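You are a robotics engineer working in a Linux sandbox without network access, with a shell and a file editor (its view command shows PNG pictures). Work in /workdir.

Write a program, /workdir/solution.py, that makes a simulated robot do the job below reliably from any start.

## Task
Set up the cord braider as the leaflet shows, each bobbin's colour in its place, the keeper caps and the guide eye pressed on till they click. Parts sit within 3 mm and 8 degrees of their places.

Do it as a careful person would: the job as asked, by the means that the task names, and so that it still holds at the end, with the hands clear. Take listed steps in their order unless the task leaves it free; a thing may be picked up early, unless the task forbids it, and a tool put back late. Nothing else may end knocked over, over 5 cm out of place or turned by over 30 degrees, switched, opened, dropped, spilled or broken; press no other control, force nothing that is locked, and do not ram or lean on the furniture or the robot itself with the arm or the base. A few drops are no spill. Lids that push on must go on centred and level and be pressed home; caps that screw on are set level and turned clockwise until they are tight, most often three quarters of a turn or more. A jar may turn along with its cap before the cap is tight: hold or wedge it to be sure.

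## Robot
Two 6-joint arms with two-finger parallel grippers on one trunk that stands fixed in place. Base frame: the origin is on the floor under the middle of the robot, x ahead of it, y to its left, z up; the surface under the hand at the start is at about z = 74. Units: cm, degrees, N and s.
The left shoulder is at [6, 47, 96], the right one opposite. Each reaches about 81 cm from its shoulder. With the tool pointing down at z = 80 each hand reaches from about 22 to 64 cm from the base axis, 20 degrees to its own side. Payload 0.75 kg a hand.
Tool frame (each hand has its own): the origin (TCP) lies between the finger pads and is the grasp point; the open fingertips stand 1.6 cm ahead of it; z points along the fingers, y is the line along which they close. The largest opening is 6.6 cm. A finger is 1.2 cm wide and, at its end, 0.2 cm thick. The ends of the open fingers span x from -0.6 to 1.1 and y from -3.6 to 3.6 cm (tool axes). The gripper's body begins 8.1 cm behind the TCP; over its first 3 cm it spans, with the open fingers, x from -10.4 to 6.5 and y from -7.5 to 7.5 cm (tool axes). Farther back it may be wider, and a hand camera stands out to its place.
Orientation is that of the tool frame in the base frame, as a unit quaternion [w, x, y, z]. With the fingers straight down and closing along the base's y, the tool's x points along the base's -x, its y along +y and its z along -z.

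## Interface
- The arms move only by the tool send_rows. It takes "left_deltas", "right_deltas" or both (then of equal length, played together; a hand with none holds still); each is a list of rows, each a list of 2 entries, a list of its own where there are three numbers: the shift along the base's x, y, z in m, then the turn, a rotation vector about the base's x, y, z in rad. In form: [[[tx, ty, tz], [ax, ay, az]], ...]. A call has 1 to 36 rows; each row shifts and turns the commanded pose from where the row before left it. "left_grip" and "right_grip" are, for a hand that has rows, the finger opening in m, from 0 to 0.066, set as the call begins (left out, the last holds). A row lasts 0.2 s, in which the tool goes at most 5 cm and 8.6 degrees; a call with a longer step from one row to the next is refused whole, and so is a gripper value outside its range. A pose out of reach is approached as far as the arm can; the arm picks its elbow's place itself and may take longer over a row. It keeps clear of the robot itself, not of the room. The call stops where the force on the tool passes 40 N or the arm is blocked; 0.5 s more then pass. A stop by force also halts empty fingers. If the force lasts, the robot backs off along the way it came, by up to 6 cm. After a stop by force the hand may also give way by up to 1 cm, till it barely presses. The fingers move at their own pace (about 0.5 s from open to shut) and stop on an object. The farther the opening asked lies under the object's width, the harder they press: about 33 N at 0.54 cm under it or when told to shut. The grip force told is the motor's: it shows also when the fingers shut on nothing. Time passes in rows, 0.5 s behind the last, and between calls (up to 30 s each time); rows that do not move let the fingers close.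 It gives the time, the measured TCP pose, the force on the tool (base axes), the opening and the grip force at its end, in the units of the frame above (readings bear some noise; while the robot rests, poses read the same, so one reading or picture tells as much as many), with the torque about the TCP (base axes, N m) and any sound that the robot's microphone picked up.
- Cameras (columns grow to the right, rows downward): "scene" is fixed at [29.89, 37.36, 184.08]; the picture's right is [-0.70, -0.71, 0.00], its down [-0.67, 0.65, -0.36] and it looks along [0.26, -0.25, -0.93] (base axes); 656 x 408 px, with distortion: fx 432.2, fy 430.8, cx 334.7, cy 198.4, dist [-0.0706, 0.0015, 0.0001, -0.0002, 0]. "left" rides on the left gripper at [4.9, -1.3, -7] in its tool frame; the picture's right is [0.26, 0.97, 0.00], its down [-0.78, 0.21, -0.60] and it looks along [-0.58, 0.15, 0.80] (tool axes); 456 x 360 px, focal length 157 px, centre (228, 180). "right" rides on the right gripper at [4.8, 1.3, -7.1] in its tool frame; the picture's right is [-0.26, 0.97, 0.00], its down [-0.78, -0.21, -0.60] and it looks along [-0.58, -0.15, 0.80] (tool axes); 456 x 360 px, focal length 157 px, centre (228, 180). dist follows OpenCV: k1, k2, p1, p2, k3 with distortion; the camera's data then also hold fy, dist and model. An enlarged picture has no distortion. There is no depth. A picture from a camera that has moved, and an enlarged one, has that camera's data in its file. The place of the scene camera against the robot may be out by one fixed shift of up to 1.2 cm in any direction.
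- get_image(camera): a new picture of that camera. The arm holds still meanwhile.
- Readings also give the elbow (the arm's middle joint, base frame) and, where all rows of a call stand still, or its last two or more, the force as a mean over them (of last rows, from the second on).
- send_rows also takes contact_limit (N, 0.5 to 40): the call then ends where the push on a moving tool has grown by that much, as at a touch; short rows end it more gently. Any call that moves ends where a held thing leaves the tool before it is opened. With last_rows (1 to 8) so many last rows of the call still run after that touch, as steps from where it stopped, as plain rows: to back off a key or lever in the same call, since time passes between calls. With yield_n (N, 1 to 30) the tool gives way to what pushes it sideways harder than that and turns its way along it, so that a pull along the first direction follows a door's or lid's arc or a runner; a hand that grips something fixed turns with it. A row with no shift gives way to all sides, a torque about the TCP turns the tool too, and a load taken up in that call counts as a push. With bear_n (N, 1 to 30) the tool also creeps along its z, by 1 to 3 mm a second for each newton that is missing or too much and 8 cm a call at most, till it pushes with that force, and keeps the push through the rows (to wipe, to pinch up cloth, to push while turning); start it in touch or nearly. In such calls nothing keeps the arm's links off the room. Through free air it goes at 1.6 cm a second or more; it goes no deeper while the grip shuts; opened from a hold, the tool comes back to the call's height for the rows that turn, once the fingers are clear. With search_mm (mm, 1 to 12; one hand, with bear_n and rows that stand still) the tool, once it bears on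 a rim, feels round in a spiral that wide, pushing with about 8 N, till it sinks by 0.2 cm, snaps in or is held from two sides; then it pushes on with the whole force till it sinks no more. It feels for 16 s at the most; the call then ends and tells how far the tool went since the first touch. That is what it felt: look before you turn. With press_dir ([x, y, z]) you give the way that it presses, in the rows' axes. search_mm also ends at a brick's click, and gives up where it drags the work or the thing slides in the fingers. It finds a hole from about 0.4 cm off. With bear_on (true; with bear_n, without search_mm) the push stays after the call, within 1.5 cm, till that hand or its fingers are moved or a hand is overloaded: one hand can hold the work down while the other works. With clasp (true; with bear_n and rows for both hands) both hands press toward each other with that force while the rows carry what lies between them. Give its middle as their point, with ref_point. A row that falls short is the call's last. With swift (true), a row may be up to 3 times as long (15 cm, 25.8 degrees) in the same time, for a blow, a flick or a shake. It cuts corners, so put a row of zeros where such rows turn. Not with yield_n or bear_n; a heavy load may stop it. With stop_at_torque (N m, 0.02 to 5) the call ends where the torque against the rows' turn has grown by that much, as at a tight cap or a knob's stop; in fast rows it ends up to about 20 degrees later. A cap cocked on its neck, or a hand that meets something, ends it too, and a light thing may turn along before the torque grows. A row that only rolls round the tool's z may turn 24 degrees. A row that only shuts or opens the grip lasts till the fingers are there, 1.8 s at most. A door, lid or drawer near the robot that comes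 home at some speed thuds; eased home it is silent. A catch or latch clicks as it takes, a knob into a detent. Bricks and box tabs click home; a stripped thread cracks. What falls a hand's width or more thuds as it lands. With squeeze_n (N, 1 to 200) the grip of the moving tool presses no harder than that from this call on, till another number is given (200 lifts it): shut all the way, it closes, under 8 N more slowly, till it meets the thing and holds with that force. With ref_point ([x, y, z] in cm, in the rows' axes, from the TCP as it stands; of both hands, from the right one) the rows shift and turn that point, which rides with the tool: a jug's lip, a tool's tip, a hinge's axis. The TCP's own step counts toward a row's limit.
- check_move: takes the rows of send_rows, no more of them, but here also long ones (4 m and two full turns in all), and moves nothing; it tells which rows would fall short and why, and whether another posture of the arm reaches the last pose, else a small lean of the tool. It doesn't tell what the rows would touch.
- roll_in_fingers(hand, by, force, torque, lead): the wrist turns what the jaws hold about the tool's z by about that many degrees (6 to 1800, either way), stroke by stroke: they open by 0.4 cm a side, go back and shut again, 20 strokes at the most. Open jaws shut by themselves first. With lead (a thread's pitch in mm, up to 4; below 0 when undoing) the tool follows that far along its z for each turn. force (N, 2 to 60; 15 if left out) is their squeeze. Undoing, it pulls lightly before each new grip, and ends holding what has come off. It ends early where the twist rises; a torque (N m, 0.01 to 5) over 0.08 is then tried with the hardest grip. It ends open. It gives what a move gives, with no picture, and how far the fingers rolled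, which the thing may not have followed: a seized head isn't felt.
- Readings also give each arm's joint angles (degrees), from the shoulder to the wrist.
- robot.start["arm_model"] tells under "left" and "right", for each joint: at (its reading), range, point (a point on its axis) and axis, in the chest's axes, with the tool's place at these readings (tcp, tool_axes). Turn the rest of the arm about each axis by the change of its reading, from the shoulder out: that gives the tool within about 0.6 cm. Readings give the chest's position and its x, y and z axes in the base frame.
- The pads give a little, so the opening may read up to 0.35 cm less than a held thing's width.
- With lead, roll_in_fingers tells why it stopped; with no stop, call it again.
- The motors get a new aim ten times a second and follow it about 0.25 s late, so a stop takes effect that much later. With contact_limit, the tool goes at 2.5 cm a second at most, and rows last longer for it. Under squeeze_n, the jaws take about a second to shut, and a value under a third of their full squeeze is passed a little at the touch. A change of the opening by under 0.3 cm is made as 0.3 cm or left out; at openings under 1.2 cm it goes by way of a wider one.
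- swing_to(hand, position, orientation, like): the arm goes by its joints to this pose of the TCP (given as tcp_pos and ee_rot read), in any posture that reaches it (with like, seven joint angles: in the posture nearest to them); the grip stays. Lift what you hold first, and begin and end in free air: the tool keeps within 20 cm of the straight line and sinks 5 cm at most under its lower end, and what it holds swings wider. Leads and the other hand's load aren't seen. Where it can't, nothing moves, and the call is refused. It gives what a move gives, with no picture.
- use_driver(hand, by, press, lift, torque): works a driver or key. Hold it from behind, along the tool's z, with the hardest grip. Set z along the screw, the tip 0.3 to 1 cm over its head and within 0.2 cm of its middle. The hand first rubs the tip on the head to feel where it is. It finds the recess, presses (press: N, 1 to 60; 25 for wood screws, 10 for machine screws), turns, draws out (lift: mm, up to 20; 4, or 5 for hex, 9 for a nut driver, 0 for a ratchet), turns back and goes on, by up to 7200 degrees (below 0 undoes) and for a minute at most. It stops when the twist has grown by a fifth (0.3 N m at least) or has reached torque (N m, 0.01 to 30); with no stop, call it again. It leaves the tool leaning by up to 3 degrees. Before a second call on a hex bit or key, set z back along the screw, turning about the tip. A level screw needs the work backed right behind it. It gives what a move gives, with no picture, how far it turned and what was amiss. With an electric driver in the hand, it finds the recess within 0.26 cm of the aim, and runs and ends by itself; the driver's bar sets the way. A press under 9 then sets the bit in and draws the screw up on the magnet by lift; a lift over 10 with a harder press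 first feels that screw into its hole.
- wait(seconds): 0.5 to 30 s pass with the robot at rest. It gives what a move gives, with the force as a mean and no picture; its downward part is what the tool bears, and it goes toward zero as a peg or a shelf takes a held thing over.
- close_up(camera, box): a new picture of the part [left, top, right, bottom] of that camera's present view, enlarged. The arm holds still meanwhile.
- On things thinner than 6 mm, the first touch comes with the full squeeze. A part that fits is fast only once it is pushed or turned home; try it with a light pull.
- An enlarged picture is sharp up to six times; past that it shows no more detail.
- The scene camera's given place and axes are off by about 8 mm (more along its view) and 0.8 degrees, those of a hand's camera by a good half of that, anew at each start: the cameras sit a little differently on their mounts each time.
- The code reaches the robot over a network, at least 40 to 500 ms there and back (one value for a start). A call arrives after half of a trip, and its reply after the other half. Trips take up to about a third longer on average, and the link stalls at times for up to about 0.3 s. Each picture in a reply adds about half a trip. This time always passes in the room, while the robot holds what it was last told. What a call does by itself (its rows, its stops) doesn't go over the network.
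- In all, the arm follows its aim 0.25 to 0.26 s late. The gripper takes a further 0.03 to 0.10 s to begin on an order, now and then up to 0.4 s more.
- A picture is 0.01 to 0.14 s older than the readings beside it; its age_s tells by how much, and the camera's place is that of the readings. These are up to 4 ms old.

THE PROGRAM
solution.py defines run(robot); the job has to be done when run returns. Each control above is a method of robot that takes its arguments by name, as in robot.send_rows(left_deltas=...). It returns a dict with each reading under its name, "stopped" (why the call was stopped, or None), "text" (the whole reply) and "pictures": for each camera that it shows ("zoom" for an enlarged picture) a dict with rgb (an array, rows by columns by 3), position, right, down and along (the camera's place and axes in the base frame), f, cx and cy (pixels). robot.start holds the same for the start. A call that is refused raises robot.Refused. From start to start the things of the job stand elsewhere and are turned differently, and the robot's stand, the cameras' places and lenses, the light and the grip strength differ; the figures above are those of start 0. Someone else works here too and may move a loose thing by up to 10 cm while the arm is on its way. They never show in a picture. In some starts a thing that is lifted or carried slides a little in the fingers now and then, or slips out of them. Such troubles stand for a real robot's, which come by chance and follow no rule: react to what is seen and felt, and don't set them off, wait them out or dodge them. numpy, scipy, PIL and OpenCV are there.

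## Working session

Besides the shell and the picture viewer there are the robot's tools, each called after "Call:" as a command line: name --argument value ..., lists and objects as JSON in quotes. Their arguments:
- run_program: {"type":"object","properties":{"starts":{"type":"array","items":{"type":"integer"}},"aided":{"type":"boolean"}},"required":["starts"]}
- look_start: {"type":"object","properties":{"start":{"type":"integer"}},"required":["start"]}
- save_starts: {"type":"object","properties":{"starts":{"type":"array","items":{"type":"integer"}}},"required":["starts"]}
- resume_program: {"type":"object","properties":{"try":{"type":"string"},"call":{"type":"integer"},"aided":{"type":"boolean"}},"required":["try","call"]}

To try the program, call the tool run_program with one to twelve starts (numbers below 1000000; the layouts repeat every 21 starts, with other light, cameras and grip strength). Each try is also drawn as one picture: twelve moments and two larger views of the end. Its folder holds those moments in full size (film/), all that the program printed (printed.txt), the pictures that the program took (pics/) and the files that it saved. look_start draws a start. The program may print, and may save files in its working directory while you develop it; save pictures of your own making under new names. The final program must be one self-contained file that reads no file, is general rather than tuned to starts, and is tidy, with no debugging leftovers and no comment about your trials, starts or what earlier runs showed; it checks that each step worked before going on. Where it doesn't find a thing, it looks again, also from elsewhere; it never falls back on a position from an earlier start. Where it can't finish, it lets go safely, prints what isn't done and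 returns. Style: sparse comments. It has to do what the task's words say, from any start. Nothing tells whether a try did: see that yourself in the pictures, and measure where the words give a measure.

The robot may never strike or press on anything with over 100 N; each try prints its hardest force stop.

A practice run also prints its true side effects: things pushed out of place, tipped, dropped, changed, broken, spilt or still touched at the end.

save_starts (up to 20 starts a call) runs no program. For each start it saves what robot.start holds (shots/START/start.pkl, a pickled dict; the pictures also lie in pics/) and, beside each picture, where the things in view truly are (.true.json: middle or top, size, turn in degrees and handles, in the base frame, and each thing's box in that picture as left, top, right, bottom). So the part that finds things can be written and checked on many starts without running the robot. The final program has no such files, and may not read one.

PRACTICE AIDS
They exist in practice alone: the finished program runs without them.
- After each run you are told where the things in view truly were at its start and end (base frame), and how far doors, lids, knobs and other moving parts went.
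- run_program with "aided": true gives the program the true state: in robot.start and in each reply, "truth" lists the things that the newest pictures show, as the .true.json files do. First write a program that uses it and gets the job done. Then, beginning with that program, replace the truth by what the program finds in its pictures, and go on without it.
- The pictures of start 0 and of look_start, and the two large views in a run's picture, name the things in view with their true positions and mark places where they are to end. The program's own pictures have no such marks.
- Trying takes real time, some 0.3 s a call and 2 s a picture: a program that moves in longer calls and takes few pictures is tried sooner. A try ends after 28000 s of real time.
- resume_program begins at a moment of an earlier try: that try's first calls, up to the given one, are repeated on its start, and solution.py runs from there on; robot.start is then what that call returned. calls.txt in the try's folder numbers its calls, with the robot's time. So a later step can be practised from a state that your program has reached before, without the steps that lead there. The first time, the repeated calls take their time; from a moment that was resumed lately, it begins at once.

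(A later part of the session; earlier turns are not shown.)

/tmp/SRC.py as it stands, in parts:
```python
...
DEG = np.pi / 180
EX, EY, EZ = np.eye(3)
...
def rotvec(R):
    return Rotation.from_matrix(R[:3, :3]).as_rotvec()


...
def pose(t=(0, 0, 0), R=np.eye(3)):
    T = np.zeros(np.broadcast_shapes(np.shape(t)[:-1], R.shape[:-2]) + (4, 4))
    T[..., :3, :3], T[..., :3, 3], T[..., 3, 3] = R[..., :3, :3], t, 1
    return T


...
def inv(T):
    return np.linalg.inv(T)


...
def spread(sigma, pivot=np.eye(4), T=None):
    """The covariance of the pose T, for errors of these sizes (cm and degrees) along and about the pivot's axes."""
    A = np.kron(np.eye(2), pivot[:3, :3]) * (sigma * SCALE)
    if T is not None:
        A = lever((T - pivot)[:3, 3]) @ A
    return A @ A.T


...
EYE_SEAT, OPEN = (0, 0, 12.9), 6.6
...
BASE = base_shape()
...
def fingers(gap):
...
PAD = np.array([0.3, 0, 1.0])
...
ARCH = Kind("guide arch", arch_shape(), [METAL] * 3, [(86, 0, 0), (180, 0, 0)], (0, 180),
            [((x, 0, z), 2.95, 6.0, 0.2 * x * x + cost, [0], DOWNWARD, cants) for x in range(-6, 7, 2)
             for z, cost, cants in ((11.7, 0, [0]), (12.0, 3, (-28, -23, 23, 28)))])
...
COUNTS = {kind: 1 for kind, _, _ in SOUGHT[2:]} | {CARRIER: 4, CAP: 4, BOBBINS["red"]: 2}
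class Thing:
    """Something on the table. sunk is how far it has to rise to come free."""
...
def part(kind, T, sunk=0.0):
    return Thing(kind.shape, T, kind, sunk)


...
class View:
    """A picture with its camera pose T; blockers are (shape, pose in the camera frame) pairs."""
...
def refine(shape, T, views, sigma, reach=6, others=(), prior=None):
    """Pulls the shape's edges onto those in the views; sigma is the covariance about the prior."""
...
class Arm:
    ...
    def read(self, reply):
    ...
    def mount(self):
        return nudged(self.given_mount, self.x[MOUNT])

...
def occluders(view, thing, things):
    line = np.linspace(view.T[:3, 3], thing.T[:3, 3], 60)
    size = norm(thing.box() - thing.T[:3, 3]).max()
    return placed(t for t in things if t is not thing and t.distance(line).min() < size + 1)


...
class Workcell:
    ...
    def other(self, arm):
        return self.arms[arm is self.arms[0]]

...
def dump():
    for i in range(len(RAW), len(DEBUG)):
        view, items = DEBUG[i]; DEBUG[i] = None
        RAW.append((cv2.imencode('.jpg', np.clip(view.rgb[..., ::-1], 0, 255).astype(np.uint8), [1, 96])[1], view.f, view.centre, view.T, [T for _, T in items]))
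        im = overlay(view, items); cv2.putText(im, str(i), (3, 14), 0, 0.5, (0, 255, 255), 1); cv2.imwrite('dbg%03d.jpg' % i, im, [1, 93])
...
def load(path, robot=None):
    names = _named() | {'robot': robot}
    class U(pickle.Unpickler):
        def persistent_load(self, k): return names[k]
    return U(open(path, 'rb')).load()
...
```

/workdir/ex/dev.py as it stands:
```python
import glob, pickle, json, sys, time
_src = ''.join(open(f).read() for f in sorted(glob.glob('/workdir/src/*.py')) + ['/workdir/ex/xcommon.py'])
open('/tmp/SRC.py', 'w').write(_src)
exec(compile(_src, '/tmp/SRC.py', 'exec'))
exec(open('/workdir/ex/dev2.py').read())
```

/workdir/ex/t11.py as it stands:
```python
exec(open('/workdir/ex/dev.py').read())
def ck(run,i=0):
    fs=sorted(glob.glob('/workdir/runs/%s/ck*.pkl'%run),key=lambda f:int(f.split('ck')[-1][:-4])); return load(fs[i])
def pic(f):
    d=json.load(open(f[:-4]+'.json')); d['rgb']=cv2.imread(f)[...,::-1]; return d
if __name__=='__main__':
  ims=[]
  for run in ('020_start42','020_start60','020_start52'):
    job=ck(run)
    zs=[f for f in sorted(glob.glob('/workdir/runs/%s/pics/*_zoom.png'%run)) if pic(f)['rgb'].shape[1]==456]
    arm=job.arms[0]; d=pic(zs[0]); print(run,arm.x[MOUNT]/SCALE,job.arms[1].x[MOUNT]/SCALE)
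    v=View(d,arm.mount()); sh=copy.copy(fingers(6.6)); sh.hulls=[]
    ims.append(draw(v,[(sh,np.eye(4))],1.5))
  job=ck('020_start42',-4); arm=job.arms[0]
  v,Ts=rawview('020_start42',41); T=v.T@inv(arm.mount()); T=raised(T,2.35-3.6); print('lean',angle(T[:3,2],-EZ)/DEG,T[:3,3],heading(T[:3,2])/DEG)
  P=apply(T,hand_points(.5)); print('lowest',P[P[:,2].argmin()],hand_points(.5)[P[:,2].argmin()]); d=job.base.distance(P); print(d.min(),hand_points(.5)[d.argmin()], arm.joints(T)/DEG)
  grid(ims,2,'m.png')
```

```bash
cd /workdir && cat > ex/u4.py <<'E'
__name__='x'; exec(open('/workdir/ex/t11.py').read())
def cases():
    for f in sorted(glob.glob('/workdir/runs/02[5-8]*/notes.txt')+glob.glob('/workdir/runs/03[08]*/notes.txt')):
        on=False; run=f.split('/')[3]; ckn=0; last=None
        for l in open(f):
            if l.startswith('CK'): ckn=int(l.split()[1])
            if re.match(r'(left|right) ',l): on='arch' in l; hand=l.split()[0]
            if l.startswith(('CK','rake')): on=False
            if not on: continue
            if l.startswith(' held'):
                v=[float(x) for x in re.findall(r'-?\d+\.\d*',l)]; last=(int(l.split()[1][1:]),v[-1],v[1:7])
            if l.startswith(' legs'): yield run,ckn,hand,last,int(l.split()[1][1:])
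out=[]
for run,ckn,hand,(h,gap,d),L in cases():
    try: job=load('/workdir/runs/%s/ck%d.pkl'%(run,ckn))
    except Exception as e: print(run,e); continue
    arm=job.arms[hand=='right']; raw=pickle.load(open('/workdir/runs/%s/raw.pkl'%run,'rb'))
    things=[(t.shape is BASE and 'base' or t.kind and t.kind.name,t.T) for t in job.things if t.kind is not ARCH]
    out.append((run,h,L,gap,d,arm.mount(),job.other(arm).mount(),raw[h],raw[L],things))
pickle.dump(out,open('/workdir/ex/archcases.pkl','wb')); print(len(out))
E
python ex/u4.py; cat > ex/u5.py <<'E'
__name__='x'; exec(open('/workdir/ex/t11.py').read())
K={k.name:k for k in COUNTS}
def mk(r):
    jpg,f,c,T,Ts=r; return View(dict(rgb=cv2.imdecode(jpg,1)[...,::-1],f=f[0],cx=c[0]+.5,cy=c[1]+.5),T),Ts[0]
def each():
  for run,h,L,gap,d,M,M2,rh,rl,th in pickle.load(open('/workdir/ex/archcases.pkl','rb')):
    things=[Thing(BASE,T) if n=='base' else part(K[n],T) for n,T in th if n]
    v,Th=mk(rh); v.blockers=[(fingers(round(gap,1)),inv(M))]; w,Tl=mk(rl); w.blockers=[(fingers(6.6),inv(M2))]
    yield run,h,gap,d,v,Th,w,Tl,v.T@inv(M),things
def rel(A,B):
    P=inv(B@pose(EYE_SEAT))@A@pose(EYE_SEAT); return np.r_[P[:3,3],rotvec(P)/DEG]
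if len(sys.argv)>1:
  for run,h,gap,d,v,Th,w,Tl,T,things in each():
    sh=ARCH.shape; others=occluders(v,Thing(sh,Th),things); row=[]
    for tilt in (0.05,1.5):
        t0=time.time()
        sigma=spread([0.3,0.1,0.3,tilt,5,tilt],T@pose(PAD),Th)
        fits=[refine(sh,Th@pose(x*EX),[v],sigma,8,others) for x in np.arange(-1.2,1.3,0.2)]
        fit=max(fits,key=lambda f:f.share); r=rel(fit.T,Tl)
        row.append('%.2f x%+.2f y%+.2f tilt%+.1f'%(fit.share,rel(fit.T,Th)[0],r[1],r[3]))
    print(run[9:],h,'%.2f'%refine(sh,Th,[v],1e-6*np.eye(6),3,others).share,'moved',np.abs(d[:3]).max(),'|',' | '.join(row),'%.1fs'%(time.time()-t0),flush=True)
E
python ex/u5.py 1
```

```text
48
105 116 0.98 moved 0.02 | 0.98 x-0.00 y+0.11 tilt-0.3 | 0.97 x+0.00 y+0.11 tilt-0.6 0.4s
108 86 0.83 moved 0.03 | 0.85 x-0.43 y-0.12 tilt-1.0 | 0.85 x+0.02 y-0.12 tilt-0.6 0.4s
111 92 0.90 moved 0.56 | 0.89 x+0.00 y-0.06 tilt-0.3 | 0.90 x+0.01 y-0.06 tilt-0.1 0.4s
112 106 0.91 moved 0.01 | 0.92 x-0.01 y+0.06 tilt+0.7 | 0.95 x+0.00 y+0.06 tilt-0.2 0.4s
115 73 0.97 moved 0.04 | 0.97 x+0.01 y+0.01 tilt-0.7 | 0.97 x+0.01 y+0.00 tilt-1.0 0.4s
117 90 0.93 moved 0.03 | 0.94 x-0.02 y-0.06 tilt+0.3 | 0.94 x-0.01 y-0.06 tilt+0.2 0.4s
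128 73 0.72 moved 0.15 | 0.77 x+0.03 y-0.06 tilt-2.9 | 0.89 x+0.15 y+0.04 tilt-0.1 0.4s
128 75 0.87 moved 0.09 | 0.87 x+0.04 y+0.13 tilt-0.4 | 0.88 x+0.01 y+0.12 tilt-0.4 0.4s
130 79 0.86 moved 0.07 | 0.87 x-0.88 y-0.08 tilt-1.2 | 0.88 x+0.04 y-0.07 tilt-0.1 0.3s
132 86 0.91 moved 0.02 | 0.91 x+0.00 y+0.01 tilt+1.0 | 0.92 x-0.04 y-0.00 tilt+0.2 0.3s
135 94 0.92 moved 0.02 | 0.92 x-0.00 y+0.02 tilt-0.1 | 0.93 x-0.01 y+0.02 tilt-0.1 0.3s
140 88 0.95 moved 0.06 | 0.95 x-0.00 y+0.05 tilt+0.4 | 0.95 x-0.05 y+0.04 tilt-0.6 0.3s
153 86 0.98 moved 0.09 | 0.98 x-0.00 y+0.04 tilt-0.8 | 0.97 x+0.00 y+0.04 tilt-0.7 0.3s
130 79 0.84 moved 0.05 | 0.87 x+0.39 y-0.01 tilt+0.3 | 0.87 x-0.02 y-0.02 tilt-0.1 0.3s
130 81 0.85 moved 0.22 | 0.87 x-0.00 y-0.05 tilt+0.1 | 0.87 x-0.07 y-0.06 tilt-0.8 0.3s
148 100 0.92 moved 0.76 | 0.92 x-0.00 y-0.02 tilt+0.0 | 0.93 x+0.04 y-0.01 tilt+0.4 0.3s
148 102 0.90 moved 0.11 | 0.91 x+0.00 y-0.03 tilt+0.4 | 0.92 x+0.02 y-0.03 tilt+0.3 0.3s
149 76 0.90 moved 0.06 | 0.92 x+0.05 y+0.01 tilt-0.7 | 0.94 x+0.03 y+0.01 tilt+0.0 0.4s
151 80 0.81 moved 0.05 | 0.81 x-0.01 y-0.05 tilt+0.8 | 0.84 x-0.05 y-0.06 tilt-0.7 0.4s
156 92 0.89 moved 0.09 | 0.89 x-0.01 y+0.04 tilt+0.4 | 0.90 x-0.02 y+0.03 tilt-0.2 0.4s
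161 85 0.78 moved 0.01 | 0.80 x-0.03 y+0.01 tilt+0.5 | 0.85 x-0.01 y+0.01 tilt-1.0 0.3s
162 90 0.92 moved 0.02 | 0.93 x-0.01 y-0.05 tilt+1.1 | 0.94 x-0.03 y-0.06 tilt+0.3 0.3s
165 73 0.81 moved 0.71 | 0.84 x-0.09 y-0.00 tilt+1.2 | 0.88 x-0.04 y-0.01 tilt-0.3 0.4s
165 75 0.82 moved 0.16 | 0.83 x+0.00 y-0.01 tilt+0.2 | 0.84 x+0.01 y-0.01 tilt-0.3 0.4s
168 119 0.98 moved 0.07 | 0.98 x-0.00 y+0.08 tilt+0.0 | 0.99 x-0.01 y+0.08 tilt-0.2 0.3s
173 94 0.88 moved 0.06 | 0.89 x+0.03 y+0.03 tilt-1.5 | 0.92 x+0.05 y+0.05 tilt-0.4 0.3s
174 87 0.89 moved 0.02 | 0.90 x+0.01 y-0.05 tilt-0.7 | 0.90 x+0.02 y-0.05 tilt-0.5 0.4s
175 104 0.94 moved 0.39 | 0.95 x-0.01 y-0.00 tilt+0.5 | 0.98 x-0.07 y-0.01 tilt-1.2 0.4s
176 73 0.94 moved 0.04 | 0.93 x-0.00 y+0.13 tilt-0.1 | 0.95 x+0.17 y+0.20 tilt+3.7 0.4s
178 74 0.98 moved 0.04 | 0.98 x-0.00 y-0.07 tilt+0.5 | 0.98 x+0.00 y-0.07 tilt+0.9 0.4s
179 83 0.88 moved 0.06 | 0.91 x+0.39 y+0.06 tilt+1.0 | 0.91 x+0.39 y+0.06 tilt+1.0 0.3s
180 84 0.91 moved 0.02 | 0.92 x+0.00 y-0.03 tilt+1.3 | 0.93 x-0.02 y-0.04 tilt-0.9 0.4s
184 80 0.87 moved 0.04 | 0.89 x-0.01 y-0.15 tilt-0.6 | 0.90 x+0.02 y-0.15 tilt+0.4 0.3s
185 93 0.83 moved 0.04 | 0.86 x-0.66 y-0.02 tilt-0.8 | 0.88 x-0.65 y-0.02 tilt-1.8 0.4s
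231 116 0.99 moved 0.01 | 0.99 x-0.00 y+0.08 tilt+0.3 | 0.99 x-0.00 y+0.08 tilt-0.0 0.3s
231 118 0.99 moved 0.12 | 0.99 x+0.00 y+0.03 tilt-0.1 | 0.99 x+0.00 y+0.03 tilt-0.1 0.3s
232 94 0.84 moved 0.03 | 0.84 x+0.03 y-0.02 tilt-0.0 | 0.86 x-0.09 y-0.02 tilt+1.9 0.4s
233 74 0.79 moved 0.65 | 0.81 x-0.79 y+0.12 tilt+1.5 | 0.89 x-0.87 y+0.07 tilt+0.3 0.4s
233 76 0.65 moved 0.23 | 0.69 x+0.03 y+0.24 tilt+4.6 | 0.76 x+0.04 y+0.22 tilt+3.2 0.4s
233 78 0.88 moved 0.37 | 0.90 x-0.02 y-0.02 tilt-0.3 | 0.92 x-0.07 y-0.04 tilt-1.0 0.4s
233 86 0.88 moved 0.12 | 0.89 x-0.00 y+0.03 tilt-0.2 | 0.88 x-0.02 y+0.04 tilt-0.1 0.5s
235 80 0.90 moved 0.06 | 0.91 x-0.45 y-0.03 tilt-0.5 | 0.91 x-0.45 y-0.03 tilt-0.5 0.3s
236 90 0.93 moved 0.03 | 0.93 x+0.00 y+0.02 tilt-0.2 | 0.92 x+0.01 y+0.03 tilt+1.4 0.4s
237 86 0.92 moved 0.1 | 0.92 x+0.00 y+0.02 tilt-1.0 | 0.95 x+0.00 y+0.02 tilt+1.4 0.4s
238 96 0.93 moved 0.01 | 0.93 x+0.00 y-0.03 tilt-0.9 | 0.95 x+0.02 y-0.02 tilt-0.5 0.3s
238 98 0.94 moved 0.07 | 0.95 x-0.00 y+0.03 tilt+0.1 | 0.95 x-0.01 y+0.02 tilt-0.2 0.3s
239 76 0.95 moved 0.02 | 0.96 x+0.00 y+0.03 tilt-0.3 | 0.96 x+0.01 y+0.03 tilt-0.0 0.3s
240 93 0.83 moved 0.29 | 0.84 x-0.01 y+0.07 tilt-0.2 | 0.89 x-0.02 y+0.07 tilt-1.0 0.3s
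```

```bash
cd /workdir; ls; wc -l src/*.py; cat build.sh; ls ex | head -100; nproc
```

```text
build.sh
ex
m.png
mont.py
pics
runs
shots
solution.py
src
src_old
start0
  102 src/a_geom.py
   43 src/b_kin.py
  110 src/b_shape.py
  222 src/c_parts.py
  185 src/d_view.py
  256 src/f_arm.py
  178 src/g_find.py
  117 src/h_plan.py
  263 src/i_cell.py
  238 src/j_skill.py
  277 src/k_job.py
 1991 total
#!/bin/bash
# build.sh: debug build; build.sh final: without the lines marked #D and the hooks
cd /workdir
if [ "$1" = final ]; then cat src/*.py | grep -v '  #D$' > solution.py; else cat src/*.py ex/xcommon.py "$@" > solution.py; fi
python -m pyflakes solution.py 2>/dev/null; python -c "compile(open('solution.py').read(),'s','exec')"
an3.py
an3b.py
an3c.py
archcases.pkl
base0.py
bases.pkl
bases2.pkl
cal.pkl
chk1.py
col.py
d1.py
dev.py
dev2.py
e1.py
e10.py
e11.py
e12.py
e2.py
e8.py
e9.py
errmodel.py
errmodel2.py
fa.py
final_029.py
final_034.py
fing.py
fing2.py
fit.pkl
fitbase.py
fitparts.py
i_job_old.py
k1.py
k2.py
kin0.py
lf.py
mode_drop.py
mode_resume190.py
mode_resume2.py
shares.py
showlog.py
sim.py
src_ctx5
src_ctx6
src_ctx7
src_ctx8
src_ctx9
sub.py
t1.py
t10.py
t11.py
t12.py
t13.py
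t14.py
t15.py
t16.py
t17.py
t18.py
t19.py
t2.py
t20.py
t21.py
t22.py
t23.py
t24.py
t25.py
t26.py
t27.py
t28.py
t29.py
t3.py
t30.py
t31.py
t32.py
t33.py
t34.py
t35.py
t36.py
t4.py
t5.py
t6.py
t7.py
t8.py
t9.py
truth.py
u1.py
u2.py
u3.py
u4.py
u5.py
undef.py
x20.py
x3.py
x4.py
x5.py
x6.py
x7.py
x8.py
x9.py
xcommon.py
xlib.py
2
```

```bash
cd /workdir; cat src/i_cell.py
```

```text
# ---------------------------------------------------------------- moving about and looking

class Workcell:
    """The arms, the cameras and what they have found.

    The world's frame is the one in which the fixed camera sees the deck level and at its known height.
    strays counts how often a part of each kind was lost.
    """

    def __init__(self, robot):
        self.link = Link(robot)
        self.arms = [Arm(self.link, "left"), Arm(self.link, "right")]
        self.lens = View(robot.start["pictures"]["scene"])
        self.base, self.things, self.fitted, self.strays = None, [], {}, collections.Counter()
        self.parking = {arm: self.parking_poses(arm) for arm in self.arms}

    def parking_poses(self, arm):
        """A pose to the side and one farther back, which comes first if it hides less from the fixed camera."""
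        cells = level_grid(24, 72, -40, 40, TABLE, 2).reshape(-1, 3)
        poses = [pose(arm.shoulder + 24 * rot(a * EZ)[:, 0] + 9 * EZ, hand_axes(a, 0))
                 for a in arm.side * np.radians([38, 110])]
        side, back = (self.lens.shows(cells, placed(arm.limbs(arm.joints(T)))).mean() for T in poses)
        return poses[::-1] if back > side + 0.04 else poses

    def other(self, arm):
        return self.arms[arm is self.arms[0]]

    def stand(self):
        return Thing(STAND, pose(np.mean([arm.x[SHOULDER] for arm in self.arms], 0)))

    def around(self, arm):
        """What the arm has to keep clear of."""
        return self.things + [self.stand()] + self.other(arm).limbs()

    def overhead(self):
        """The fixed camera, with the robot before it."""
        lens, body = copy.copy(self.lens), [self.stand()] + [limb for arm in self.arms for limb in arm.limbs()]
        lens.blockers = [(t.shape, inv(lens.T) @ t.T) for t in body]
        return lens

    def hand_lens(self, arm, q=None):
        """The hand's camera, with the robot's stand before it."""
        lens = arm.lens(q)
        lens.blockers.append((STAND, inv(lens.T) @ self.stand().T))
        return lens

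    def overview(self, points=None, margin=0.0):
        return self.link.view("scene", self.overhead(), points, margin)

    def travel(self, arm, goal, settle=True):
        """Takes the arm to these joint angles by a free way."""
        if not np.isfinite(goal).all():
            raise Trouble("a pose is out of the %s arm's reach" % arm.name)
        path = [arm.aim]
        for corner in free_way(arm, goal, self.around(arm)):
            path += arm.ramp(corner, start=path[-1]) + [corner]
        (arm.settle if settle else arm.send)(path[1:])

    def park(self, *arms):
        for arm in arms:
            if norm(offset(self.parking[arm][0], arm.tool())[:3]) > 4:
                self.travel(arm, arm.joints(self.parking[arm][0]), settle=False)

    def vantages(self, arm, target, distances, floor=TABLE):
        """Joint angles at which the hand's camera sees the target past the fingertips, at one of the distances."""
        azimuth, lean, far = np.reshape(np.meshgrid(np.arange(0, 360, 10), np.arange(-10, 60, 6), distances), (3, -1))
        R, M = hand_axes(azimuth * DEG, lean * DEG), arm.mount()
        T = pose(target - (R @ unit(M[:3, 2] - 0.25 * M[:3, 1])) * far[:, None] - R @ M[:3, 3], R)
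        q = arm.joints(T[arm.reaches(T) & (T[:, 2, 3] > floor)])
        q = q[posture_cost(q) < 2.5]
        return q[room(arm, q, OPEN, self.around(arm)) > 2.5] if len(q) else q

    def find_base(self):
        patch, sigma = base_patch(self.overview()), spread([1.5, 1.5, 1.2, 1, 1, 5])
        view = self.overview(patch + box_corners((-20, -22, 0), (20, 22, 3)))
        guess = max(base_guesses(view, patch), key=lambda T: locate(BASE, T, view, sigma, 10).share)
        view = self.overview(apply(guess, [(x, y, 0) for x in (-9, 9) for y in (-18, 11)]), 1.5)
        fit = refine(BASE, locate(BASE, guess, view, sigma, 20).T, [view], sigma, 4, prior=guess)
        if fit.share < 0.5:
            for poses in self.parking.values():
                poses.reverse()
            raise Trouble("the base does not show")
        eye = self.lens.T[:3, 3]
        level = pose(eye, swing(fit.T[:3, 2], EZ)) @ pose(-eye)
        level[2, 3] += DECK - (level @ fit.T)[2, 3]
        self.lens.T = level @ self.lens.T
        self.base = Thing(BASE, level @ fit.T)
        self.things = [self.base]

    def survey(self, places=()):
        """Looks for the missing things with the fixed camera, and returns its picture."""
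        view = self.link.mosaic("scene", self.overhead(), level_grid(18, 80, -66, 62, TABLE, 3).reshape(-1, 3))
        if not any(t.shape is LEAFLET for t in self.things):
            self.things += find_leaflet(view, self.base.T)
        find_missing(view, self.things, places, self.strays)
        shown(view, self.things)  #D
        return view

    def look_at(self, arms, points, distances, floor, slope):
        """Brings a hand to where its camera sees the most of the points, best along that downward slope."""
        middle, options = points.mean(0), []
        near = placed(t for t in self.things if t.distance(middle) < 20)
        for arm in arms:
            q = self.vantages(arm, middle, distances, floor)
            for one in q[::len(q) // 50 + 1]:
                lens = self.hand_lens(arm, one)
                ray = middle - lens.T[:3, 3]
                worth = lens.shows(points, near).mean() - norm(ray) / 100 - 0.3 * abs(unit(ray)[2] + slope)
                options.append((worth, arm, one))
        _, arm, q = max(options, key=lambda option: option[0], default=[None] * 3)
        if arm:
            self.travel(arm, q)
        return arm

    def scan(self, arm, points, places=()):
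        """Looks for the missing things round the points with the hand's camera, and returns its picture."""
        lens = self.hand_lens(arm)
        view = self.link.mosaic(arm.name, lens, np.vstack([points + d for d in box_corners([-4] * 3, [4] * 3)]))
        region = np.clip(np.c_[points.min(0) - 10, points.max(0) + 10][:2], *np.reshape(TABLE_TOP, (2, 2)).T[..., None])
        find_missing(view, self.things, places, self.strays, region.ravel())
        shown(view, self.things)  #D
        return view

    def inspect(self, points, places=()):
        """Scans round the points from where a hand sees them best."""
        arm = self.look_at(self.arms, points, (22, 27, 33, 42), 91, 1.0)
        if not arm:
            return None
        view = self.scan(arm, points, places)
        self.park(arm)
        return view

    def search(self, view, places):
        """Looks from the hands wherever the view does not show bare table, small patches first, till all is found."""
        cells = level_grid(19.5, 77, -65, 61, TABLE + 0.6, 1.5).reshape(-1, 3)
        cells = cells[np.min([norm(cells - arm.shoulder) for arm in self.arms], 0) < 79]
        for leaflet in (t for t in self.things if t.shape is LEAFLET):
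            cells = cells[leaflet.distance(cells + 1.5 * EZ * np.arange(20)[:, None, None]).min(0) > 1]
        for _ in range(10):
            cells[np.min([t.distance(cells) for t in self.things if not t.loose], 0) < 0.55, 2] += 0.5
        paints = np.bitwise_or.reduce([0] + [paint for kind in missing(self.things) for paint in kind.paints])
        hidden = ~view.shows(cells, placed(self.things))
        painted = view.tints(view.project(cells[None]))[0] & paints > 0
        alone = np.array([1 - (painted | hidden)[norm(cells - cell) < 4].mean() for cell in cells])
        weights = np.where(hidden, 1.0, painted * (1 + 40 * alone ** 4) + 0.05)
        for _ in range(12):
            weights *= np.min([t.distance(cells) for t in self.things], 0) > 0.5
            if not missing(self.things) or not weights.any():
                return
            middle = cells[np.argmax([weights @ (norm(cells - cell) < 7) * (w > 0) for cell, w in zip(cells, weights)])]
            near = (norm(cells - middle) < 12) & (weights > 0)
            view = self.inspect(cells[near & (weights >= weights[near].mean() / 2)], places)
            weights[near] *= 0.5 * ~view.shows(cells[near], placed(self.things)) if view else 0

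    def forget_moved(self):
        """Forgets and returns the unfitted things that the fixed camera no longer sees where they were."""
        view, gone = self.overview(), []
        for thing in (t for t in self.things if t.kind and t not in self.fitted.values()):
            _, bare, visible = likeness(view, thing, self.things)
            if bare * visible > 0.5:
                zoom = self.overview(thing.box(), 2)
                fit = locate(thing.shape, thing.T, zoom, spread([0.6, 0.6, 0.2, 1, 1, 3]), int(zoom.scale(thing.T)))
                note("  moved?", thing.kind.name, thing.T[:3, 3], bare, visible, fit.share)  #D
                gone += [thing] * (fit.share < 0.55)
        self.things = [t for t in self.things if t not in gone]
        return gone

    def sight_fingers(self, arm, least):
        """Corrects the camera's place on the hand from a picture of the fingers."""
        T, shape = arm.tool(), copy.copy(fingers(arm.gap))
        view = arm.view(apply(T, [(x, y, z) for x, z in ((0, 1.6), (1, -1)) for y in (-3.6, 3.6)]), 1.2)
        view.blockers, shape.hulls = [], []
        guesses = [pose(d * view.T[:3, 2]) @ T for d in np.arange(-9, 10) * 0.3]
        fit = locate(shape, guesses, view, spread([0.7] * 3 + [0.3] * 3, T), 45, tries=12)
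        note(" fingers %.2f" % fit.share)  #D
        if fit.share > least:
            H = np.zeros((6, 21))
            H[:, MOUNT] = arm.sensitivity(fit.T[:3, 3])[:, MOUNT]
            arm.learn(H, fit, T)
        return fit.share > least

    def sight_base(self, arm, view=None):
        """Corrects the arm's calibration from a picture of the base."""
        B, H = self.base.T, arm.sensitivity(self.base.T[:3, 3])
        doubt = H @ arm.P @ H.T
        error = np.sqrt(np.diag(doubt)[:3].max())
        view = view or arm.view(apply(B, [(x, y, 0) for x in (-9, 9) for y in (-17, 11)]), 1 + error)
        reach = int(np.clip(3 * error * view.scale(B), 9, 70))
        fit = locate(BASE, B, view, 2 * doubt + 100 * FIT_FLOOR, reach, occluders(view, self.base, self.things))
        note(" base %.2f %d" % (fit.share, fit.count), offset(fit.T, B) / SCALE)  #D
        good = fit.share > 0.55 and fit.count > 60
        if good:
            arm.learn(arm.sensitivity(fit.T[:3, 3]), fit, B)
        return good

    def calibrate(self, arm):
        used, seen, fingers_seen = [], 0, False
        for distances in ((34, 38), (26, 30, 34), (22, 26, 30), (22, 26, 30), (30, 38), (30, 38)):
            q = self.vantages(arm, self.base.T[:3, 3], distances, 92 if seen else 96)
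            if len(q) and not (seen >= 3 and fingers_seen):
                novelty = np.min([norm((q - u) * [2, 2, 2, 1, 1, 0.5]) for u in used], 0) if used else 0
                used.append(q[np.argmax(novelty - 0.3 * posture_cost(q))])
                self.travel(arm, used[-1])
                fingers_seen = fingers_seen or self.sight_fingers(arm, 0.985 - 0.04 * len(used))
                seen += self.sight_base(arm)
        if not seen:
            raise Trouble("the %s hand's camera does not find the base" % arm.name)
        arm.calibrated = True
        self.park(arm)

    def sight(self, arm, thing, T, doubt):
        """Where the hand's camera finds the thing, within doubt of the pose T; None if it does not."""
        view = arm.view(apply(T, thing.shape.bounds()), doubt + 0.5)
        ahead = unit((T[:3, 3] - view.T[:3, 3]) * [1, 1, 0])
        guesses = [pose(d * ahead) @ T for d in np.arange(-int(doubt), int(doubt) + 1)]
        tilt = 3 if not thing.upright() else 0.05 if thing.kind is ARCH else 1
        shift = pose(T[:3, 3] - thing.T[:3, 3])
        others = [(shape, shift @ P) for shape, P in occluders(view, thing, self.things + [self.stand()])]
        sigma = spread([doubt, doubt, 0.4, tilt, tilt, 5])
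        fit = locate(thing.shape, guesses, view, sigma, int(max(doubt * view.scale(T), 10)), others)
        own = likeness(view, part(thing.kind, fit.T), [t for t in self.things if t is not thing])[0]
        note(" sight #%d %.2f %d own %.2f" % (len(DEBUG), fit.share, fit.count, own), offset(fit.T, T) / SCALE)  #D
        DEBUG.append((view, [(thing.shape, fit.T)]))  #D
        least = 0.5 if thing.sunk else max(0.62 - 0.03 * self.strays[thing.kind], 0.5)
        return fit.T if fit.share > least and own > 0.4 else None

    def sight_held(self, arm):
        """Finds how the part now sits in the fingers. The arch's bar hides its legs, so their tilt is left as it is."""
        shape, T = arm.held.shape, arm.tool()
        view = arm.view(apply(T @ arm.hold, shape.bounds()), 0.8)
        view.blockers.pop()
        tilt = 0.05 if arm.held.kind is ARCH else 2
        sigma = spread([0.3, 0.1, 0.3, tilt, 5, tilt], T @ pose(PAD), T @ arm.hold)
        others = occluders(view, Thing(shape, T @ arm.hold), self.things)
        fit = locate(shape, T @ arm.hold, view, sigma, 16, others)
        if fit.share < 0.8:
            swings = T @ pose(PAD) @ np.array([turn(a * DEG * EY) for a in range(-40, 41, 4)]) @ pose(-PAD) @ arm.hold
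            slides = [raised(swings, -drop) for drop in np.arange(5) / 2]
            slipped = max(locate(shape, slides, view, 2 * sigma, 15, others, 10),
                          locate(shape, swings[4:-4:2], view, 4 * sigma, 80, others, 6), key=lambda f: f.share)
            fit = slipped if slipped.share > np.clip(0.75, fit.share + 0.05, fit.share + 0.15) else fit
        note(" held #%d %.2f %d" % (len(DEBUG), fit.share, fit.count), offset(inv(T) @ fit.T, arm.hold) / SCALE, "gap", arm.gap)  #D
        DEBUG.append((view, [(shape, fit.T)]))  #D
        if fit.share > 0.5:
            arm.hold = inv(T) @ fit.T
        return fit.share > 0.5

    def sight_legs(self, arm, observer):
        """Finds the legs of the held arch with the other hand's camera."""
        self.sight_base(observer)
        arch = Thing(ARCH.shape, arm.tool() @ arm.hold)
        view = observer.view(arch.box(), 1)
        others = occluders(view, arch, self.things) + [(fingers(arm.gap), arm.tool())]
        bar = arch.T @ pose(EYE_SEAT)
        guesses = [bar @ turn(a * DEG * EX) @ inv(pose(EYE_SEAT)) for a in range(-4, 5, 2)]
        sigma = spread([0.15, 0.15, 0.15, 2, 0.7, 0.7], bar, arch.T)
        fit = max((refine(arch.shape, T, [view], sigma, 6, others, arch.T) for T in guesses), key=lambda f: f.share)
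        note(" legs #%d %.2f %d" % (len(DEBUG), fit.share, fit.count), offset(fit.T, arch.T) / SCALE)  #D
        DEBUG.append((view, [(arch.shape, fit.T)]))  #D
        if fit.share > 0.5:
            arm.hold = inv(arm.tool()) @ fit.T
```

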